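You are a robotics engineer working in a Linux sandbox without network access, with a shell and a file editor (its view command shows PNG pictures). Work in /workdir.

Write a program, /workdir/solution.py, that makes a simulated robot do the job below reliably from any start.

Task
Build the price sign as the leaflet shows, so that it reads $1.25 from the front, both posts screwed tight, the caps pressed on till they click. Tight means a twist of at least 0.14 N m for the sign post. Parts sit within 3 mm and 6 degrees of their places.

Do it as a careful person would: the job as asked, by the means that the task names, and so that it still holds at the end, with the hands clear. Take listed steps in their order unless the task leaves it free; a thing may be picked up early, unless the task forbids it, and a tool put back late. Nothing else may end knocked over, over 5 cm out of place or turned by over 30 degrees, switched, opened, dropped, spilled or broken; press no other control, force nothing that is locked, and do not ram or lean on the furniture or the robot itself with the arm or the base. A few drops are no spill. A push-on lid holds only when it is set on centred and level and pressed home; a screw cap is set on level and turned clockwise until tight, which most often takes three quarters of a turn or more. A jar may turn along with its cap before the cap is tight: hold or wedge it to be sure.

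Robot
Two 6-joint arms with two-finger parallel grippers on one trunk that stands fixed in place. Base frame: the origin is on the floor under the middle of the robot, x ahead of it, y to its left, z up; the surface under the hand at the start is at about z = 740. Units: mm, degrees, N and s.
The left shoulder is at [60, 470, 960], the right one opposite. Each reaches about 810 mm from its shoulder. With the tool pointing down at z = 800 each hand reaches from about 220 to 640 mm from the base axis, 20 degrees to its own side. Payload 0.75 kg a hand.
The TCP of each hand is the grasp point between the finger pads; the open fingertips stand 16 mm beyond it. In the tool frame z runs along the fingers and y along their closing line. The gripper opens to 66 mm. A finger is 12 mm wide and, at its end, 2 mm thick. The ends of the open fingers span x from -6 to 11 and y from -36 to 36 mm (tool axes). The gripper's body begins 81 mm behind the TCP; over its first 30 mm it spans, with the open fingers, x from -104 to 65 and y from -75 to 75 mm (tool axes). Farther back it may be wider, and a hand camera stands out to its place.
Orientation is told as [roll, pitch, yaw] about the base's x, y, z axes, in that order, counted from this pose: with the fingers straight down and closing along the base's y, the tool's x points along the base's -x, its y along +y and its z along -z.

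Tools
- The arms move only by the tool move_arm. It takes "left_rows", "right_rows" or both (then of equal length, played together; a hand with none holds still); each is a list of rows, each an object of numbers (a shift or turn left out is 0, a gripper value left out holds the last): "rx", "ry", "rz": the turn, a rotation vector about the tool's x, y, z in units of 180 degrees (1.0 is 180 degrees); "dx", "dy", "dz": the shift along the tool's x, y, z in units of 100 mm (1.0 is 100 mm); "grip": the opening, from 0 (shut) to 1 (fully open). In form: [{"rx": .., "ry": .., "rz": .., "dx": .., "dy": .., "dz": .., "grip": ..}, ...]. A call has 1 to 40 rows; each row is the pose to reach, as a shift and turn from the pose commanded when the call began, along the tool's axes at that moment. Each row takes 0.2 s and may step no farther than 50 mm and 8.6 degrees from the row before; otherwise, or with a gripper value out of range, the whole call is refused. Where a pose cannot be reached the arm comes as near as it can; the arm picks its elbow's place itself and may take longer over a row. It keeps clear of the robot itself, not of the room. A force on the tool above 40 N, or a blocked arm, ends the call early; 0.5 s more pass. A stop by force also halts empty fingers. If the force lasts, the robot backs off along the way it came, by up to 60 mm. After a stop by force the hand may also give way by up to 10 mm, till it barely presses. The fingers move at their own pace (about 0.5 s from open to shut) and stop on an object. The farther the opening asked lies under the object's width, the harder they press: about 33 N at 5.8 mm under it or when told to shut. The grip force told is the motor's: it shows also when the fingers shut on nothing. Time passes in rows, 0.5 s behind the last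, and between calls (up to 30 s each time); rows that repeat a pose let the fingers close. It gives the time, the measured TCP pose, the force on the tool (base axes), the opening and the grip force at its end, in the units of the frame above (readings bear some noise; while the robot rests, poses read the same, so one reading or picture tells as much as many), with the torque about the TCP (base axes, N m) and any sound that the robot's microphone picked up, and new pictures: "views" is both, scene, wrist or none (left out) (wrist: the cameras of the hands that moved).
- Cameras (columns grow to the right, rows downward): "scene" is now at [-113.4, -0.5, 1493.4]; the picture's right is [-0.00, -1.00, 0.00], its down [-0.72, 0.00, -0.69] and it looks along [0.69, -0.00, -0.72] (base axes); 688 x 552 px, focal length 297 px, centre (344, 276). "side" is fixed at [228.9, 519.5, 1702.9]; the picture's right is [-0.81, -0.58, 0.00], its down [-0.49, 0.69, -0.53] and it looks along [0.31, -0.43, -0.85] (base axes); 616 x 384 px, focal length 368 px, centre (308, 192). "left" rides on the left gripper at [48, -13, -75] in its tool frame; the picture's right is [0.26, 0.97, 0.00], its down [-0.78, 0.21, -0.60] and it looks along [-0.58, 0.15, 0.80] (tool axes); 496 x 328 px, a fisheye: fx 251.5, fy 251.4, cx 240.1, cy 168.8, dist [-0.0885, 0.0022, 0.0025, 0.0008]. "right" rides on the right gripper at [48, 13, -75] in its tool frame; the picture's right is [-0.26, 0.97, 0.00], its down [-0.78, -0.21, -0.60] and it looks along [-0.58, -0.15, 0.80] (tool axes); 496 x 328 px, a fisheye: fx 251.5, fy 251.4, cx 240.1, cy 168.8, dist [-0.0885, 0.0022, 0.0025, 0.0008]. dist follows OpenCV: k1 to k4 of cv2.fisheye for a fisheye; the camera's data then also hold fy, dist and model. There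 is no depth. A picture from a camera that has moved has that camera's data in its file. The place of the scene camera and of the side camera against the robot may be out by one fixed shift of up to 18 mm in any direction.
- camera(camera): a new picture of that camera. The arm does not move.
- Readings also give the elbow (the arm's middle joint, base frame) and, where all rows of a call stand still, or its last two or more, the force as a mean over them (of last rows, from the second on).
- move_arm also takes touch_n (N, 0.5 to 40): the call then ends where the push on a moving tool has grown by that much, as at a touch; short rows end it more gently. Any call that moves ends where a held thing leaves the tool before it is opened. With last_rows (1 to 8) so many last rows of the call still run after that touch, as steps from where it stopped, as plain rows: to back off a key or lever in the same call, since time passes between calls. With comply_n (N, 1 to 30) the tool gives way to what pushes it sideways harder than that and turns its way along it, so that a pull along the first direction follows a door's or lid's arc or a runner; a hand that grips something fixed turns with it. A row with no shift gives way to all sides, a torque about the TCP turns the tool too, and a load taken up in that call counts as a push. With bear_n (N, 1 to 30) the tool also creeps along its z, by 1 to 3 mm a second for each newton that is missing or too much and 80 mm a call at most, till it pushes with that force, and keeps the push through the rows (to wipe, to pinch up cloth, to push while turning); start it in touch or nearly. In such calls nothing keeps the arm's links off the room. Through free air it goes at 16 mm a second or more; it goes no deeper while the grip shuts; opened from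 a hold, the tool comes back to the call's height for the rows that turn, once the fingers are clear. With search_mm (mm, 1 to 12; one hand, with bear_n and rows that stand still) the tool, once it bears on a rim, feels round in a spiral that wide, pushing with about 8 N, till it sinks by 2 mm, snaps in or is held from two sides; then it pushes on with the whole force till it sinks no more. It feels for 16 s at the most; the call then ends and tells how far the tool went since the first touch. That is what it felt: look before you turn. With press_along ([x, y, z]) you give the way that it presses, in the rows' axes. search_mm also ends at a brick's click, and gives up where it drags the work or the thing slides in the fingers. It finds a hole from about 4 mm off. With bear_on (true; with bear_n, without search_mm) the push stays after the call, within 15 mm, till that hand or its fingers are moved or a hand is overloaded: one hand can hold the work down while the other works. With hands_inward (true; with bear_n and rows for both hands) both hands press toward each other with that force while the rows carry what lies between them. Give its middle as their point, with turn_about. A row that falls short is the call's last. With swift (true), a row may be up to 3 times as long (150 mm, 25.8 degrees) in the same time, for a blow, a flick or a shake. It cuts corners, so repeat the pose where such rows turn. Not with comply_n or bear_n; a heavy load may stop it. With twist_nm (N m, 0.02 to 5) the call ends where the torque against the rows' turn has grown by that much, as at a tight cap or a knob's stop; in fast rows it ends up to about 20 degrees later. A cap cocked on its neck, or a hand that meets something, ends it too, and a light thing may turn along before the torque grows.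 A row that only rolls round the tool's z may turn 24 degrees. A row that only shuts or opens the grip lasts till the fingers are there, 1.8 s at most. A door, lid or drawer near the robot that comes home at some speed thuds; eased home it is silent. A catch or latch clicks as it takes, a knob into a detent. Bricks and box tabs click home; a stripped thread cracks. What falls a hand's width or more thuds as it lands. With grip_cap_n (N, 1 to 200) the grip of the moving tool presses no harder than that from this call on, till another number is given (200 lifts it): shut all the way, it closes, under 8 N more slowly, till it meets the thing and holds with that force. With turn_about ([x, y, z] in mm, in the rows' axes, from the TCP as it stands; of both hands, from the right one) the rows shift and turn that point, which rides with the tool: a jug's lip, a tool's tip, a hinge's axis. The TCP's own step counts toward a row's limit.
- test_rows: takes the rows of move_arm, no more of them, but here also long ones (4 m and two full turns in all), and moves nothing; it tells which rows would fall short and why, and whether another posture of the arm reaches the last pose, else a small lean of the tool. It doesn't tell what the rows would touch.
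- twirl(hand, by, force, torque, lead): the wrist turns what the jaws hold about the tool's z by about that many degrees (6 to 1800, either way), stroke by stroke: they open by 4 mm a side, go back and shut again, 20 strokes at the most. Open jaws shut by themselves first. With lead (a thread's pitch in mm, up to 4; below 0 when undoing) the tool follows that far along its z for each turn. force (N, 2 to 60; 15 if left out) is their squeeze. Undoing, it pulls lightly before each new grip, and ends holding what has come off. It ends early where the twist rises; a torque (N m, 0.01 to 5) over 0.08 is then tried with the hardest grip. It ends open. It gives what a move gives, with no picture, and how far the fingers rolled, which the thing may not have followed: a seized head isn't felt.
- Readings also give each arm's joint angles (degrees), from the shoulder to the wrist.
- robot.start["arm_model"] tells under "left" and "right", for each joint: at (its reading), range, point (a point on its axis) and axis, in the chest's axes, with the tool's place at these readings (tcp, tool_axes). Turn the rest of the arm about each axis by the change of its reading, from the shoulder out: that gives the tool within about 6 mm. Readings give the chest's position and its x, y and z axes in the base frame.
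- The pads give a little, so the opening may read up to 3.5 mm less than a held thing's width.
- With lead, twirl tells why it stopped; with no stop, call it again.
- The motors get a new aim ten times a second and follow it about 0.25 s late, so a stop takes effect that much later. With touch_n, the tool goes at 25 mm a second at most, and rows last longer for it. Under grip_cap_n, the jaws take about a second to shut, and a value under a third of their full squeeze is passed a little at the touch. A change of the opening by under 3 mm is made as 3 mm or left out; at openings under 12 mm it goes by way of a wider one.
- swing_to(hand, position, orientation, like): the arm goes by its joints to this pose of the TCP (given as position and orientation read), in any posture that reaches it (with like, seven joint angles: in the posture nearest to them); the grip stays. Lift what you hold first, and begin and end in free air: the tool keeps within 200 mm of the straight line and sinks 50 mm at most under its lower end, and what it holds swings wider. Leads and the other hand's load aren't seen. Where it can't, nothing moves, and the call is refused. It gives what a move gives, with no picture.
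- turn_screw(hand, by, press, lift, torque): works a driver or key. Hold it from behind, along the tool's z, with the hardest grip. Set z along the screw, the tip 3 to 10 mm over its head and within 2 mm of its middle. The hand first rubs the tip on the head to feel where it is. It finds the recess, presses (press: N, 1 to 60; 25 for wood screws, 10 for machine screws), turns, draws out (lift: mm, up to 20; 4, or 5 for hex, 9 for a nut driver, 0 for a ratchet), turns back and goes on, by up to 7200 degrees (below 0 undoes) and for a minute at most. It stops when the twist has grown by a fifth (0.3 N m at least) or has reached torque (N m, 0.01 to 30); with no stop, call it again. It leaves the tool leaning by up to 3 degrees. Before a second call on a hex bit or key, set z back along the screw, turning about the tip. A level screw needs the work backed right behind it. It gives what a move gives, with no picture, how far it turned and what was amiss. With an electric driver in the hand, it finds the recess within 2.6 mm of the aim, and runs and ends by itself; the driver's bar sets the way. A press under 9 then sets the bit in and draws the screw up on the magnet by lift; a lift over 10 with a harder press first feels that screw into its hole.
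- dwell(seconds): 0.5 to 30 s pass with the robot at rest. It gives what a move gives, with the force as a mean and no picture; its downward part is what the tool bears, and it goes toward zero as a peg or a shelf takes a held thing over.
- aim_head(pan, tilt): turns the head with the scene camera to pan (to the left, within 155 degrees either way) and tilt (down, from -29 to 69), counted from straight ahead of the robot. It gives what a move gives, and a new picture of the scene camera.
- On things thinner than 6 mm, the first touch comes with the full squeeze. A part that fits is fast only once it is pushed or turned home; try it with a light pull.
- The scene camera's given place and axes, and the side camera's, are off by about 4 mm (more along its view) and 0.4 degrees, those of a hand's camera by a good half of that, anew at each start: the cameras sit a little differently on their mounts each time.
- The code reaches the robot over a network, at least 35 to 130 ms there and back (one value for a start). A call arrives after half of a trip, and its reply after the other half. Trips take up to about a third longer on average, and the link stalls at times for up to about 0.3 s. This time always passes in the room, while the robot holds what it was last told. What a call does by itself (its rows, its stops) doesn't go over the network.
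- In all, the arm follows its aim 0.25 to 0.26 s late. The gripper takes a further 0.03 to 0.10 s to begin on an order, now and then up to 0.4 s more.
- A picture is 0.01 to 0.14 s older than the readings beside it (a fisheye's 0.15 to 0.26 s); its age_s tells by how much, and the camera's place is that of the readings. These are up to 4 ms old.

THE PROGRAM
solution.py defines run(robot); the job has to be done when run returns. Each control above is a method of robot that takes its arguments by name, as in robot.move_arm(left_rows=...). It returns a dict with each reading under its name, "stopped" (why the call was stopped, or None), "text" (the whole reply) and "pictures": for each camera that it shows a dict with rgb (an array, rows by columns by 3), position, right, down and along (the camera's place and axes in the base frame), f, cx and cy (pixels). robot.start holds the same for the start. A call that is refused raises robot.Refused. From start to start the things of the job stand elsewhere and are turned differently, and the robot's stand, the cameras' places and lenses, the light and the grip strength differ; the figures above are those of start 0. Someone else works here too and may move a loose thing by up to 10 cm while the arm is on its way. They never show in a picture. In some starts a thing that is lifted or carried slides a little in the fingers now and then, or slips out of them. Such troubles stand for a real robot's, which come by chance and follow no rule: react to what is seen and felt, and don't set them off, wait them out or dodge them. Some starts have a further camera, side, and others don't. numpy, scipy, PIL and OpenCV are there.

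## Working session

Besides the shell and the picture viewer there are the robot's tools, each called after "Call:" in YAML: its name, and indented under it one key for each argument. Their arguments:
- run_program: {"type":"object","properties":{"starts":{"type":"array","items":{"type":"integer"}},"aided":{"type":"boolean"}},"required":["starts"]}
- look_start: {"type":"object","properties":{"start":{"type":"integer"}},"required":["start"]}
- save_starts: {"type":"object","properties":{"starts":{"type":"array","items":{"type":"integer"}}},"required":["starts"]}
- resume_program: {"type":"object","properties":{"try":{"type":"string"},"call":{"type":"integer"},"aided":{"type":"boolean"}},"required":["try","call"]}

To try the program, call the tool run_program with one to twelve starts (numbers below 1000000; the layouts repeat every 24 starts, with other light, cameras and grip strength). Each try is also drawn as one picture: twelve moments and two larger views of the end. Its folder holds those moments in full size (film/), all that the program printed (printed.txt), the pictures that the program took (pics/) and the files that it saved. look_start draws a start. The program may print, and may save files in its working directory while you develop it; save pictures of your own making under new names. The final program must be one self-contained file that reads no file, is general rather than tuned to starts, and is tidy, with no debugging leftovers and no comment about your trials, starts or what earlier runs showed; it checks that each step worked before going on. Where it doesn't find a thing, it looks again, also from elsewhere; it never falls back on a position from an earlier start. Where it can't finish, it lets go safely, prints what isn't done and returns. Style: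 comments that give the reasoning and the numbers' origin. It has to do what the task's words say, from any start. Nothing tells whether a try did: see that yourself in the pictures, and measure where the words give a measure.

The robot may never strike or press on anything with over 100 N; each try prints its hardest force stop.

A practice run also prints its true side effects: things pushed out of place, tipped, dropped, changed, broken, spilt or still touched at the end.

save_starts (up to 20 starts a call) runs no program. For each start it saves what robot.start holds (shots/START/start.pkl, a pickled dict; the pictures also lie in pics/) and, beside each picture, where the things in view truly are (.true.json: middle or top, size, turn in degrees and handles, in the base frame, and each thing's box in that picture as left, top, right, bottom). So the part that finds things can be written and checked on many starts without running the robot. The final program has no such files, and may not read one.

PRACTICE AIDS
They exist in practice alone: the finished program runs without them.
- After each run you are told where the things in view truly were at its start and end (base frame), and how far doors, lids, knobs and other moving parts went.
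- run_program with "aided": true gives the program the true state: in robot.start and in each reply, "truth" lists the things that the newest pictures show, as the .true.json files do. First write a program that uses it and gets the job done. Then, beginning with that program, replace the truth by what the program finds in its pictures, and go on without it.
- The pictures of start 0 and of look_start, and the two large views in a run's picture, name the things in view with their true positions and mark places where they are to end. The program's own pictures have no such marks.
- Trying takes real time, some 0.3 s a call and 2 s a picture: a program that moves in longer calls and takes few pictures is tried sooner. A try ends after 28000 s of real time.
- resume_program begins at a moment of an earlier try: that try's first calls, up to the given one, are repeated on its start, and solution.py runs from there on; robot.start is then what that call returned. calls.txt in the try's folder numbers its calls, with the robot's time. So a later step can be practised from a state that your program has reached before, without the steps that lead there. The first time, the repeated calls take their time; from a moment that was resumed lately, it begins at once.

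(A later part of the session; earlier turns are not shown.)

```bash
cd /workdir && cat src/i_finding.py
```

```text
# ---------------------------------------------------------------------------
# Finding things: colours say where a thing may be, its edges whether it is there.
# ---------------------------------------------------------------------------

# The table between the robot's deck, the leaflets, the neighbouring kit and the wall.
TABLE_GRID = np.array(list(itertools.product(np.arange(205, 745, 4.0), np.arange(-480, 700, 4.0), [TABLE])))


def likeness(view, camera):
    """For each stuff a picture that tells from 0 to 1 how much a pixel looks like it.
    Colours count against the table's, which takes out the light's strength and cast."""
    pixels = view.project(carry(inverse(camera.pose), TABLE_GRID[::23]))
    u, v = np.round(pixels[view.sees(pixels)]).astype(int).T
    smooth = cv2.GaussianBlur(view.rgb, (0, 0), 0.8) + 8
    table = smooth[v, u][smooth[v, u, 0] > 1.1 * smooth[v, u, 2]]  # wood is the only large thing redder than blue
    r, g, b = np.log(smooth / (np.median(table, 0) if len(table) else 128)).transpose(2, 0, 1)
    blue, red, yellow = ramp(b - r, 0.65, 0.95), ramp(r - g, 0.25, 0.55), ramp(g - b, 0.3, 0.6)
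    grey = np.maximum(ramp(b - r, 0.1, 0.25) * ramp(-r, 0.1, 0.3), ramp(-g, 0.55, 0.85))
    return {BLUE: blue, RED: red, YELLOW: yellow, WHITE: ramp(b, 0.2, 0.4) * (1 - blue), DARK: grey * (1 - blue) * (1 - red)}


def covered(view, camera, small, large):
    """The pixels on which these solids are seen, with a margin."""
    mask, back = np.zeros((view.height, view.width), np.uint8), inverse(camera.pose)
    for shape, place in small:
        points = carry(back @ place, shape.skin)
        points = points[unit(points)[:, 2] > 0.3]
        if len(points):
            cv2.fillConvexPoly(mask, cv2.convexHull(np.round(view.project(points)).astype(np.int32)), 1)
    rows, columns = np.mgrid[0:view.height:4, 0:view.width:4]
    far = view.rays(np.c_[columns.ravel(), rows.ravel()] + 1.5) * 2000
    for shape, place in large:
        there = inverse(back @ place)
        hidden = shape.hides(there[:3, 3], carry(there, far), 0).reshape(rows.shape)
        mask |= np.kron(hidden, np.ones((4, 4), np.uint8))[:view.height, :view.width]
    return (cv2.dilate(mask, np.ones((5, 5), np.uint8)) > 0) | ~view.usable


UNSEEN = 0.3  # what a hidden point counts, between the 0 of a wrong look and the 1 of the right one


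def peaks(scores, places, most):
    """The best few (score, place) that lie apart."""
    found = []
    while len(found) < most and scores.max(initial=0) > 0.42:
        found.append((scores.max(), places[scores.argmax()]))
        scores = np.where(length(places - found[-1][1]) < 25, 0, scores)
    return found


def colour_sightings(view, camera, like, hidden, points, rests, grid, most):
    """The few (score, pose) at which a thing's points fall best on its colour. rests are the ways in which
    it may lie at the origin, grid the places to try."""
    back = inverse(camera.pose)
    image = cv2.GaussianBlur(np.where(hidden, UNSEEN, like).astype(np.float32), (0, 0), 0.8)
    wide = cv2.dilate(image, np.ones((7, 7), np.uint8))

    def values(image, P):
        P = carry(back, P)
        return np.where(P[..., 2] > 20, view.sample(image, view.project(P)), UNSEEN).mean(1)

    found, kept = [], []
    for rest in rests:
        turned = carry(rest, points)
        places = grid[np.concatenate([values(wide, part[:, None] + turned[:6]) > 0.5 for part in np.array_split(grid, 4)])]
        if len(places):
            places = places[::len(places) // 8000 + 1]
            found += [(score, shifted(rest, at)) for score, at in peaks(values(image, places[:, None] + turned), places, most)]
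    for score, place in sorted(found, key=lambda item: -item[0]):
        if len(kept) < most and all(length(carry(place, points) - carry(other, points)).mean() > 12 for _, other in kept):
            kept.append((score, place))
    return kept


def post_sightings(view, camera, hidden, grid, most):
    """Chrome has no colour of its own: the few (score, pose) at which a post's sides fall best on edges."""
    level = np.log(cv2.GaussianBlur(view.rgb, (0, 0), 0.7) + 12)
    du, dv = (cv2.Sobel(level, cv2.CV_32F, *order, scale=1 / 8) for order in ((1, 0), (0, 1)))
    # For each of twelve directions, where an edge runs that way rather than across it.
    edges = np.array([cv2.dilate(ramp(length(c * du + s * dv) - 1.5 * length(c * dv - s * du), 0.005, 0.04), np.ones((2, 2)))
                      for c, s in zip(np.cos(np.arange(12) * np.pi / 12), np.sin(np.arange(12) * np.pi / 12))])
    edges[:, hidden] = UNSEEN
    back = inverse(camera.pose)
    grid = grid[view.sees(view.project(carry(back, grid + 20 * UP))) & (carry(back, grid)[:, 2] > 20)]
    side, scores = unit(np.cross(UP, grid - camera.pose[:3, 3])), np.zeros(len(grid))
    rows = SHAPES["post"].rounds[::4, 2:4]
    for radius, z in rows:
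        ends = [view.project(carry(back, grid + s * radius * side + z * UP)) for s in (-1, 1)]
        direction = np.round(np.arctan2(*(ends[1] - ends[0]).T[::-1]) * 12 / np.pi).astype(int) % 12
        for u, v in (np.ceil(end).astype(int).T for end in ends):
            scores += edges[direction, v.clip(0, view.height - 1), u.clip(0, view.width - 1)] / (2 * len(rows))
    return [(score, pose(at)) for score, at in peaks(scores, grid, most)]


def scattered(points):
    return np.random.default_rng(0).permutation(points)[:90]


def turns(angles, rest=pose()):
    return [pose(R=rot_z(angle)) @ rest for angle in angles]


# For each kind: its stuff, points that show this stuff, and how it may stand on the table.
# The rack and the stand, which face the robot, are known by the plain rims of the tiles and of the red card in them.
LOOKS = {
    "rack": (YELLOW, scattered([np.add(at, (0.84 * x, -3, z)) for kind, at in CONTENTS["rack"]
                                for x in (SHAPES[kind].low[0], SHAPES[kind].high[0]) for z in range(18, 72, 9)]),
             turns(range(-130, -49, 4))),
    "stand": (RED, scattered([(x, 20, z) for x in range(-88, 89, 11)
                              for z in (21 if abs(x) > 70 else 74 - 14 * (x / 95) ** 2, 81 - 14 * (x / 95) ** 2)]),
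              turns(range(-130, -49, 8))),
    "base": (BLUE, scattered(SHAPES["base"].skin * 0.96), turns(range(0, 180, 4))),
    "tile rail": (DARK, scattered(SHAPES["tile rail"].skin * (1, 0.8, 0.9)), turns(range(0, 180, 3))),
    "grooved rail": (DARK, scattered(SHAPES["grooved rail"].skin * (1, 0.8, 0.9)), turns(range(0, 180, 3))),
    "cap": (RED, scattered(SHAPES["cap"].skin * 0.8), turns([0])),
    "post": (CHROME, None, None),
}
# The stuffs for which each kind could be taken.
MISTAKEN = {"base": (DARK,), "rack": (DARK,), "stand": (DARK,), "tile rail": (DARK, CHROME),
            "grooved rail": (DARK, CHROME), "tile": (YELLOW, DARK, CHROME), "point tile": (YELLOW, DARK, CHROME),
            "cap": (RED,), "header card": (RED, WHITE, DARK), "foot card": (WHITE, DARK), "post": ()}
# Slots that tell the base's front from its back, and the tile rail from the grooved one: points in the
# slots, and the steps from there to points that are plain on either.
MARKS = {"base": ([(x, FOOT_SLOT_Y, BASE_TOP - 1) for x in range(-14, 15, 4)], [(0, -2 * FOOT_SLOT_Y, 0)]),
         "tile rail": ([(x, 0, 19) for x in (-86, -80, -74, -4, 4, 74, 80, 86)], [(0, -7.5, 1), (0, 7.5, 1)])}


def in_sight(view, camera, points, hiders):
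    """The pixels of points in the room, and which of them the picture shows."""
    P = carry(inverse(camera.pose), points)
    pixels = view.project(P)
    seen = (P[:, 2] > 5) & view.sees(pixels)
    for shape, place in hiders:
        back = inverse(place)
        seen[seen] = ~shape.hides(carry(back, camera.pose[:3, 3]), carry(back, points[seen]), 0.5)
    return pixels, seen


def slot_contrast(view, camera, kind, place, hiders):
    """How much darker, as a logarithm, a base's or rail's marks are than plain; None if they are hidden."""
    points, steps = MARKS["base" if kind == "base" else "tile rail"]
    points = np.add(points, (0, 0, 2 * (kind == "grooved rail")))
    levels, seen = [], True
    for step in [(0, 0, 0)] + steps:
        pixels, shown = in_sight(view, camera, carry(place, points + step), hiders)
        levels.append(np.log(view.sample(view.rgb, pixels[None])[0].mean(1) + 8))
        seen = seen & shown
    return float(np.mean((np.mean(levels[1:], 0) - levels[0])[seen])) if np.sum(seen) >= 4 else None


# The middle lines of the price's characters, in mm on a tile's face.
STROKES = {"$": [(7, 11), (4, 16), (-3, 16), (-7, 11), (-5, 5), (5, -5), (7, -11), (3, -16), (-4, -16), (-7, -11)],
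           "1": [(-4, 12), (3, 17), (3, -18)],
           "2": [(-7, 10), (-4, 17), (3, 17), (7, 11), (5, 3), (-6, -13), (-7, -17), (8, -17)],
           "5": [(7, 17), (-6, 17), (-6, 1), (0, 5), (6, 1), (7, -10), (3, -17), (-3, -17), (-7, -10)]}


def read_tile(view, camera, tile, hiders):
    """How well a tile's face matches each character; nothing if the face is hidden."""
    x, z = np.meshgrid(np.arange(-16, 17.0), np.arange(69, 13, -1.0))
    points = carry(tile.pose, np.c_[x.ravel(), np.full(x.size, -TILE_THICK / 2), z.ravel()])
    pixels, seen = in_sight(view, camera, points, hiders)
    if seen.mean() < 0.95:
        return {}
    level = np.log(view.sample(view.rgb, pixels.reshape(*x.shape, 2))[..., 0] + 8)
    ink, scores = (np.percentile(level, 85, axis=1, keepdims=True) - level).astype(np.float32), {}
    for sign, stroke in STROKES.items():
        glyph = cv2.polylines(np.zeros((48, 26), np.float32), [np.array(stroke) * (1, -1) + (13, 24)], False, 1, 3)
        scores[sign] = cv2.matchTemplate(ink, cv2.GaussianBlur(glyph, (0, 0), 1.3), cv2.TM_CCOEFF_NORMED).max()
    return scores


STATION_HEIGHT = 995.0  # the fingers then pass 90 mm above the tallest loose thing
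SWEEP = [np.array([x, y, TABLE]) for x in (540.0, 360.0) for y in (300.0, 100.0, -100.0, -300.0, 500.0)]


class Finding(Room):
    def __init__(self, robot):
        super().__init__(robot)
        self.head, self.views = None, []

    def expect(self, kind):
        """A thing of the kit that is yet to be found."""
        body = self.add(kind, pose(), np.zeros(6))
        body.lost = True
        for part, at in CONTENTS.get(kind, ()):
            self.add(part, pose(at), sigmas((2, 1, 0.6) if kind == "stand" else (0.5, 0.4, 0.3), (1.5, 0.4, 0.5)), body)
        return body

    def overview(self):
        view = View(self.robot.camera(camera="scene")["pictures"]["scene"])
        if self.head is None:
            self.head = self.belief.add(Body("camera", view.given), sigmas(9.0, 0.4))
        return view, self.head

    def lay(self, body, place, shift, angle):
        """The body lies on the table at place, give or take so many mm and degrees."""
        self.belief.put(body, None, place, np.zeros(6))
        self.belief.loosen(body, on_table(body, shift, angle))

    def sightings(self, body, view, camera):
        stuff, points, rests = LOOKS[body.kind]
        known = [other for other in self.bodies if not other.missing]
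        small = [(other.shape, other.pose) for other in known if stuff in MISTAKEN[other.kind]]
        small += [solid for arm in self.arms.values() if arm is not camera.parent for solid in arm.solids()]
        hidden = covered(view, camera, small, FIXTURES + [(NEIGHBOUR_KIT, rack.pose) for rack in known if rack.kind == "rack"])
        if stuff == CHROME:
            grid = TABLE_GRID
            for other in known:
                at, shape = carry(inverse(other.pose), grid), other.shape
                grid = grid[np.any((at < shape.low - 9) | (at > shape.high + 9), 1)]
            return post_sightings(view, camera, hidden, grid, 8)
        view.likeness = view.likeness or likeness(view, camera)
        return colour_sightings(view, camera, view.likeness[stuff], hidden, points, rests, TABLE_GRID, 5)

    def search(self, body, view, camera):
        """Looks for a lost body all over one picture."""
        hiders, shape = self.hiders(camera, body, True), FILLED.get(body.kind)
        old, finds = (body.parent, body.place), []
        for score, place in self.sightings(body, view, camera):
            self.lay(body, place, *((15.0, 6.0) if body.kind == "stand" else (5.0, 3.0)))
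            match = self.belief.match(view, camera, body, hiders, shape=shape)
            # A far cap is too small for its edges to tell; chrome, which has only edges, must show them well.
            share = match.share if match else score * (body.kind == "cap")
            if share > (0.76 if body.kind == "post" else 0.5) and share + score > 1.1:
                place = self.made_out(body, place @ nudge(match.moved) if match else place, view, camera, hiders)
                finds += [] if place is None else [(share + score, place)]
        if not finds:
            self.belief.put(body, *old, sigmas(3.0, 3.0))
            body.lost = True
            return False
        place = max(finds, key=lambda find: find[0])[1]
        body.place, body.checked = place, False
        self.lay(body, standing(*place[:2, 3], yaw_of(place)), 10.0 + length(place[:3, 3] - camera.pose[:3, 3]) / 200, 2.5)
        match = self.belief.match(view, camera, body, hiders, shape=shape)
        if match and match.share > 0.5:
            self.belief.accept(match, camera, body)
        return True

    def made_out(self, body, place, view, camera, hiders):
        """The pose of a find, a base's turned to have its slot in front; None if the find stands in another thing
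        or is the other rail."""
        others = [(other.shape, other.pose) for other in self.bodies if not other.missing and not other.rides_on(body)]
        if clearance([(body.shape, place)], others, 1) < -4:
            return None
        if body.kind != "base" and not body.kind.endswith("rail"):
            return place
        contrast = slot_contrast(view, camera, body.kind, place, hiders)
        if contrast is None:
            return None
        if body.kind == "base":
            return place @ pose(R=rot_z(180 * (contrast < 0))) if abs(contrast) > 0.15 else None
        # The tile rail's slots are darker by 0.7 and more; the grooved rail is plain there to within 0.1.
        return place if (contrast > 0.35) == (body.kind == "tile rail") else None

    def review(self, views):
        """Fits all that the pictures (view, camera) show, and notes which loose things are no longer where they were.
        Gives for each body in view the best share of its outline that was found."""
        shares, plain = {}, set()
        for view, camera in views:
            for body, match in self.study(view, camera).items():
                shares[body] = max(match.share, shares.get(body, 0.0))
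                plain |= {body} if len(match.outline.pixels) > (18 if body.kind == "cap" else 45) else set()
        for body in plain:
            body.checked |= shares[body] > (0.68 if body.kind == "post" else 0.55)
            if body.parent is None and shares[body] < (0.25 if body.checked else 0.42):
                body.lost = True
        return shares

    def look(self, *arms):
        self.call("dwell", seconds=0.5)  # the pictures are a quarter of a second old
        self.views = [(self.picture(arm), arm.camera) for arm in arms]
        return self.review(self.views)

    def search_all(self, views):
        for kind in LOOKS:
            for body in self.all(kind):
                # The red card would pass for a cap.
                if body.lost and not (kind == "cap" and self.all("stand")[0].lost):
                    any(self.search(body, *view) for view in views)

    def peer(self, point, tried, yaws=range(-120, 121, 30)):
        """Looks down on a point between a hand's fingers, from a place that is not among those tried for it."""
        options = []
        for arm, yaw, ahead in itertools.product(self.arms.values(), yaws, (140, 70, 200)):
            at = point[:2] - ahead * rot_z(yaw)[:2, 0]
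            for height in (STATION_HEIGHT, STATION_HEIGHT + 60):
                q = arm.aim(pose((*at, height), tool_axes(yaw)), 1)
                new = min([length(at - old) for aim, old in tried if length(aim - point) < 60] + [160])
                if reserve(q) > 5 and new > 60:
                    cost = (np.abs(q - arm.q).max() / 90 + abs(ahead - 140) / 100 + (height - STATION_HEIGHT) / 50
                            + 3 * bool(arm.held) - new / 60)
                    options.append((cost, at, arm, q))
        for _, at, arm, q in sorted(options, key=lambda option: option[0]):
            if self.room(arm, q, self.obstacles(arm, other_arm=False), 25) >= 25:
                tried.append((point, at))
                self.travel(arm, q, None if arm.held else FULL_OPENING)
                return self.look(arm)
        self.views = []
        return {}

    def find(self, patience):
        """Looks from ever more places until all loose things are found and have been seen from close by."""
        tried, swept, misses, overviewed = [], [], collections.Counter(), False
        for _ in range(patience):
            self.search_all(self.views)
            doubtful = [body for body in self.bodies if body.parent is None and (body.lost or not body.checked)]
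            if not doubtful:
                return
            # Posts first, since the arms keep clear only of those that they know.
            body = min(doubtful, key=lambda body: (body.lost, body.kind != "post"))
            if not body.lost:
                share = self.peer(body.pose[:3, 3], tried).get(body, 0.0)
                misses[body] += 1
                if not body.checked and misses[body] % 3 == 0:
                    body.checked, body.lost = share > 0.5, share <= 0.5
            elif not overviewed:
                for arm in self.arms.values():
                    self.withdraw(arm)
                self.views, overviewed = [self.overview()], True
            else:
                # Where it was seen last, then ever farther from there.
                last = body.pose[:3, 3] * (1, 1, 0) + TABLE * UP
                points = SWEEP + [last] * int(last[0] > 0)
                swept.append(min(points, key=lambda point: length(point - last) * (last[0] > 0)
                                 + 250 * sum(length(point - old) < 1 for old in swept)))
                self.peer(swept[-1], tried)

    def read_tiles(self, rack):
        """The tile for each character of the price."""
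        tiles, tried, read = self.all("tile"), [], {}
        for x in (0, -50, 50, 0, -50, 50):
            facing = int(yaw_of(rack.pose)) + 90
            shares = self.peer(carry(rack.pose, (x, 30, 0)), tried, (facing, facing - 20, facing + 20))
            for (view, camera), tile in itertools.product(self.views, tiles):
                scores = read_tile(view, camera, tile, self.hiders(camera, tile)) if shares.get(tile, 0) > 0.6 else {}
                sign = max(scores, key=scores.get, default=None)
                # The right character matches by about 0.9, the most similar wrong one by 0.75.
                if sign and scores[sign] > read.get(sign, (0.82, None))[0]:
                    read[sign] = scores[sign], tile
            if len({tile for _, tile in read.values()}) == len(STROKES):
                return {".": self.all("point tile")[0], **{sign: tile for sign, (_, tile) in read.items()}}
        raise Stuck("the tiles cannot be read")
```

```bash
cd /workdir && cat src/f_belief.py src/h_room.py
```

```text
# ---------------------------------------------------------------------------
# The belief: one Kalman filter over the arms' errors, the cameras' mounts and all parts' places.
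# Every picture corrects them together, so a held part is known well against its target even
# though the arm itself is millimetres and degrees from where it reads.
# ---------------------------------------------------------------------------

def transfer(T):
    """The matrix that turns a small shift and turn of a frame into that of a frame at T in it."""
    R, arm = T[:3, :3].T, np.radians(np.cross(np.eye(3), T[:3, 3]).T)
    return np.block([[R, R @ arm], [np.zeros((3, 3)), R]])


def sigmas(shift, angle):
    return np.r_[np.broadcast_to(shift, 3), np.broadcast_to(angle, 3)]


def spread_about(frame, sigma):
    """The covariance, in a body's axes, of shifts and turns of so many mm and degrees about a frame in it."""
    A = transfer(inverse(frame))
    return A @ np.diag(np.square(sigma)) @ A.T


# A fit of a body to a picture: the share of its outline that lies on edges, how many pixels were searched,
# how far it moved for that, and its covariances against the camera.
Match = collections.namedtuple("Match", "share outline reach moved prior after slack")


class Body:
    """A rigid thing whose place counts from its parent: another body, an arm, or the room (None)."""

    def __init__(self, kind, place, parent=None):
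        self.kind, self.place, self.parent = kind, place, parent
        self.shape = SHAPES.get(kind)
        self.slots = None
        self.lost = self.checked = False

    @property
    def pose(self):
        return self.place if self.parent is None else self.parent.pose @ self.place

    @property
    def missing(self):
        return self.lost or isinstance(self.parent, Body) and self.parent.missing

    def slope(self, size):
        """How its pose, in its own axes, changes with the filter's state."""
        J = np.zeros((6, size)) if self.parent is None else transfer(self.place) @ self.parent.slope(size)
        J[:, self.slots] += np.eye(6)
        return J

    def correct(self, step):
        self.place = self.place @ nudge(step)

    def rides_on(self, other):
        return self is other or self.parent is other or isinstance(self.parent, Body) and self.parent.rides_on(other)


class Belief:
    def __init__(self):
        self.frames = []
        self.spread = np.zeros((0, 0))

    def add(self, frame, sigma):
        n = len(self.spread)
        frame.slots = slice(n, n + len(sigma))
        self.spread = np.pad(self.spread, (0, len(sigma)))
        self.spread[frame.slots, frame.slots] = np.diag(np.square(sigma))
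        self.frames.append(frame)
        return frame

    def slope(self, body, base=None):
        """How the body's pose against base changes with the state."""
        J = body.slope(len(self.spread))
        if base is not None:
            J = J - transfer(inverse(base.pose) @ body.pose) @ base.slope(len(self.spread))
        return J

    def doubt(self, body, base=None):
        J = self.slope(body, base)
        return J @ self.spread @ J.T

    def correct(self, step):
        for frame in self.frames:
            frame.correct(step[frame.slots])

    def rewrite(self, slots, rows, sigma):
        """The states in slots become rows @ state, with fresh noise."""
        F = np.eye(len(self.spread))
        F[slots] = rows
        self.spread = F @ self.spread @ F.T
        self.spread[slots, slots] += np.diag(np.square(sigma))

    def loosen(self, body, spread):
        self.spread[body.slots, body.slots] += spread

    def attach(self, body, parent, sigma=np.zeros(6)):
        """Hands the body to another parent where it is."""
        rows = self.slope(body, parent)
        body.place, body.parent = body.pose if parent is None else inverse(parent.pose) @ body.pose, parent
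        self.rewrite(body.slots, rows, sigma)

    def put(self, body, parent, place, sigma):
        """Forgets where the body was: it is at place on parent."""
        body.place, body.parent, body.lost = place, parent, False
        self.rewrite(body.slots, 0.0, sigma)

    def match(self, view, camera, body, hiders, slack=0.0, shape=None):
        """Fits a body's edges to a picture, allowing for the further covariance slack.
        Gives None if too little of it is in view."""
        shape, back = shape or body.shape, inverse(camera.pose)
        place = start = back @ body.pose
        hiders = [(solid, back @ where) for solid, where in hiders]
        outline = Outline(view, shape, place, hiders)
        fewest = 9 if body.kind == "cap" else 14
        if len(outline.pixels) < fewest:
            return None
        # The shapes are good to about 0.1 mm, which no number of pictures improves.
        prior = self.doubt(body, camera) + slack + np.diag(sigmas(0.1, 0.08) ** 2)
        wander = np.sqrt(np.sum(outline.slope @ prior * outline.slope, 1))
        widest = int(np.clip(3 * np.percentile(wander, 90) + 2, 4, 60))
        for reach in [widest] * (1 + (widest > 16)) + [10] * (widest > 10) + [4, 3]:
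            moved = gap(start, place)
            outline = Outline(view, shape, place, hiders).search(reach)
            if len(outline.pixels) < fewest - 3:
                return None
            data = outline.slope, outline.offsets, outline.weights
            first = best_start(*data, -moved, prior, EDGE_NOISE) if reach > 4 else np.zeros(6)
            step, after, _ = settle(*data, -moved, prior, first, (2, 1.4, 1, 0.8, 0.8), EDGE_NOISE)
            place = place @ nudge(step)
        outline, moved = Outline(view, shape, place, hiders).search(3), gap(start, place)
        believable = moved @ np.linalg.solve(prior, moved) < 7 ** 2
        return Match(outline.found() * believable, outline, widest, moved, prior, after, slack)

    def accept(self, match, camera, body):
        self.loosen(body, match.slack)
        gain = self.spread @ self.slope(body, camera).T @ np.linalg.inv(match.prior)
        self.spread -= gain @ (match.prior - match.after) @ gain.T
        self.spread = (self.spread + self.spread.T) / 2
        self.correct(gain @ match.moved)


# ---------------------------------------------------------------------------
# The room: what is in the way, free paths, and looking.
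# ---------------------------------------------------------------------------

# The robot's own deck, the wall on the left, and the leaflets that lean back behind the kit.
FIXTURES = [(Shape().block((-400, 185), (-700, 700), (600, 835), 60), pose()),
            (Shape().block((-400, 1100), (725, 800), (600, 1600), 200), pose()),
            (Shape().solid([(x, y, z) for x, z in ((748, TABLE), (1000, TABLE), (880, 1015), (1000, 1015))
                            for y in (-280, 400)], 60), pose())]
NEIGHBOUR_KIT = Shape().block((270, 1000), (-330, 330), (0, 150), 60)  # in the tile rack's frame
POST_SURROUND = Shape().pillar(0, 0, 40, 0, POST_TOP + 10)
REST = {hand: joints(hand, pose((265, -ROLL_SIGN[hand] * 430, 1040), tool_axes())) for hand in HANDS}


class Room(Rig):
    def __init__(self, robot):
        super().__init__(robot)
        self.bodies = []

    def add(self, kind, place, sigma, parent=None):
        self.bodies.append(self.belief.add(Body(kind, place, parent), sigma))
        return self.bodies[-1]

    def all(self, *kinds):
        return [body for body in self.bodies if body.kind in kinds]

    def obstacles(self, arm, skip=(), wary=False, other_arm=True):
        """What the arm must not touch. Wary, it gives the standing posts, which tip easily, a wide berth."""
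        found = FIXTURES + [(NEIGHBOUR_KIT, rack.pose) for rack in self.all("rack")]
        for body in self.bodies:
            if body not in skip and not body.rides_on(arm) and (other_arm or not body.rides_on(self.other(arm))):
                loose_post = wary and body.kind == "post" and body.parent is None
                found.append((POST_SURROUND if loose_post else body.shape, body.pose))
        return found + self.other(arm).solids() if other_arm else found

    def room(self, arm, q, obstacles, far, opening=None, load=True):
        """The clearance of the arm, and of what it holds, in a posture."""
        solids = arm.solids(q, opening)
        if load and arm.held is not None:
            solids.append((arm.held.shape, arm.pose_at(q) @ arm.held.place))
        return clearance(solids, obstacles, min(far, above_table(solids)))

    def free(self, arm, path, obstacles, margin, ends):
        """Whether a path of postures keeps the margin; over its ends it may be as tight as they are."""
        tools = [forward(arm.hand, q) for q in path]
        travel = np.cumsum([length((B - A)[:2, 3]) + 2 * length(gap(A, B)[3:]) for A, B in zip(tools[:1] + tools, tools)])
        needed = np.minimum(margin, np.minimum(ends[0] + 0.1 * travel, ends[1] + 0.1 * (travel[-1] - travel)) - 2)
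        order = sorted(range(len(path)), key=lambda i: i % 4)
        return all(self.room(arm, path[i], obstacles, margin) >= needed[i] for i in order)

    def route(self, arm, goal, wary):
        """Postures from here to the goal, by way of postures that lift the hand as little as will do."""
        obstacles, margin = self.obstacles(arm, wary=wary), 35 if wary else 14
        ends = [self.room(arm, q, obstacles, margin) for q in (arm.q, goal)]
        if wary and min(ends) < 0:
            obstacles = self.obstacles(arm)
            ends = [self.room(arm, q, obstacles, margin) for q in (arm.q, goal)]
        up, down = ladder(arm.hand, arm.q), ladder(arm.hand, goal)
        # The hand is wide, so it may have to roll before it sets out or after it has arrived.
        for detour in (lambda a, b: [], lambda a, b: [np.r_[a[:5], b[5]]], lambda a, b: [np.r_[b[:5], a[5]]]):
            for i, j in sorted(itertools.product(range(len(up)), range(len(down))), key=sum):
                path = joint_line(arm.hand, up[:i + 1] + detour(up[i], down[j]) + down[j::-1])
                if self.free(arm, path, obstacles, margin, ends):
                    return path[1:]
        return None

    def travel(self, arm, goal, opening=None, onward=0.0):
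        """Goes to a posture or a true tool pose by a free path. The other arm gives way, also for
        the stretch that the tool is to go onward from there."""
        q = arm.aim(goal) if np.ndim(goal) == 2 else goal
        if reserve(q) < -6 or q is None:
            raise Stuck("a pose is out of the %s arm's reach" % arm.hand)
        self.make_room(arm, [q, joints(arm.hand, forward(arm.hand, q) @ pose((0, 0, onward)))])
        path = self.route(arm, q, True)
        if path is None:
            self.withdraw(self.other(arm))
            path = self.route(arm, q, True) or self.route(arm, q, False)
        if path is None:
            raise Stuck("no free path for the %s arm" % arm.hand)
        stopped = self.follow(arm, path, 150 if arm.held else 200, opening)
        if stopped:
            raise Stuck("the %s arm was stopped: %s" % (arm.hand, stopped))

    def make_room(self, arm, postures):
        other = self.other(arm)
        if any(clearance(arm.solids(q, FULL_OPENING), other.solids(), 40) < 40 for q in postures if q is not None):
            self.withdraw(other)

    def withdraw(self, arm):
        if np.abs(arm.q - REST[arm.hand]).max() < 5:
            return
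        path = self.route(arm, REST[arm.hand], True) or self.route(arm, REST[arm.hand], False)
        if path is None or self.follow(arm, path, 200):
            raise Stuck("the %s arm could not withdraw" % arm.hand)

    def picture(self, arm):
        view = View(self.robot.camera(camera=arm.hand)["pictures"][arm.hand])
        mask_fingers(view, arm.camera.place, arm.opening)
        return view

    def riders(self, body):
        return [other for other in self.bodies if other.parent is body]

    def hiders(self, camera, body, filled=False):
        found = [(other.shape, other.pose) for other in self.bodies
                 if not (other is body or other.missing or filled and other.parent is body)]
        for arm in self.arms.values():
            if arm is not camera.parent:
                found += [solid for solid in arm.solids() if solid[0] is not LENS_SOLID]
        return found + FIXTURES[:1]

    def slack(self, body):
        """How far a body may have been displaced unnoticed, as a covariance."""
        if isinstance(body.parent, Arm):  # flat pads let it slide and turn in their plane
            return spread_about(inverse(body.place), sigmas((3, 0.5, 3), (1, 6, 1)))
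        if body.parent is None:
            return on_table(body, 6.0, 3.0)
        return np.diag(sigmas((1.5, 1.0, 2.0), 2.0) ** 2)

    def study(self, view, camera):
        """Fits all that a picture shows. Gives the matches."""
        back, matches = inverse(camera.pose), {}
        near = [body for body in self.bodies if not body.missing and length((back @ body.pose)[:3, 3]) < NEAR]
        # Large, clear things first: once they have placed the camera, small ones are not mistaken.
        near.sort(key=lambda body: FITTING_ORDER.index(body.kind))
        for first_round in (True, False):
            for body in list(near):
                hiders = self.hiders(camera, body)
                match = self.belief.match(view, camera, body, hiders)
                if match and match.reach > 10 and len(self.riders(body)) == len(CONTENTS.get(body.kind, ())) > 0:
                    match = self.belief.match(view, camera, body, self.hiders(camera, body, True), shape=FILLED[body.kind])
                if match is None:
                    if not first_round or matches:
                        near.remove(body)
                    continue
                if first_round and (match.share < 0.7 or match.reach > 10 and len(match.outline.pixels) < 70):
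                    continue
                if match.share < 0.68:
                    wider = self.belief.match(view, camera, body, hiders, self.slack(body))
                    if wider and wider.share > max(0.7, match.share + 0.15) and len(wider.outline.pixels) > 30:
                        match = wider
                if match.share >= (SEEN if match.reach <= 10 else 0.6):
                    self.belief.accept(match, camera, body)
                matches[body] = match
                near.remove(body)
        return matches

    def calibrate_camera(self, arm):
        """The open fingers show how the camera sits on the hand."""
        view = View(self.robot.camera(camera=arm.hand)["pictures"][arm.hand])
        fingers = Shape()
        fingers.edges = np.vstack([FINGER_OUTLINE[side].edges + np.eye(14)[1] * side * arm.opening / 2
                                   for side in (-1, 1)])
        hand = self.belief.add(Body("fingers", pose(), arm), np.zeros(6))
        match = self.belief.match(view, arm.camera, hand, [], shape=fingers)
        if match and match.share > SEEN:
            self.belief.accept(match, arm.camera, hand)


NEAR = 480.0  # farther things are too small in a picture to be measured
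SEEN = 0.45  # the share of a thing's outline that has to be found; clutter gives up to about 0.35


def on_table(body, shift, angle):
    """The covariance of a thing that may have slid and turned on the table by so many mm and degrees."""
    upright = body.place[2, 2] > 0.9
    tilt, angle = 0.05 if upright else 2.0, 0.0 if upright and body.kind in ROUND else angle
    return spread_about(pose(R=body.place[:3, :3].T), sigmas((shift, shift, 0.1 if upright else 1.0), (tilt, tilt, angle)))


FITTING_ORDER = ["base", "rack", "stand", "header card", "tile rail", "grooved rail", "foot card", "tile",
                 "point tile", "cap", "post"]


def above_table(solids):
    return min(np.min(shape.skin @ T[2, :3]) + T[2, 3] for shape, T in solids) - TABLE


def ladder(hand, q):
    """Ever higher postures: the tool goes straight up, drawn in as far as the arm's reach requires;
    from there on the whole arm swings up."""
    T, rungs = forward(hand, q), [q]
    inward = unit((SHOULDER[hand] - T[:3, 3] + T[:3, 2] * WRIST_TO_TCP) * (1, 1, 0))
    for by in (40, 80, 130):
        lifted = (joints(hand, shifted(T, by * (UP + share * inward))) for share in (0, 0.25, 0.5))
        rungs += [p for p in lifted if p is not None and reserve(p) >= min(0, reserve(q)) and np.abs(p - q).max() < 100][:1]
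    while len(rungs) < 7 and rungs[-1][1] - 8 > LOWEST[1]:
        rungs.append(rungs[-1] - (0, 8, 0, 0, 0, 0))
    return rungs


def joint_line(hand, corners):
    path = [corners[0]]
    for a, b in zip(corners, corners[1:]):
        span = np.abs(b - a) @ (9, 9, 7, 2.5, 3.5, 1.8)  # about how many mm the hand's far points move
        if span > 1e-6:
            path += list(np.linspace(a, b, int(span / 22) + 2)[1:])
    return path if len(path) > 1 else path * 2
```

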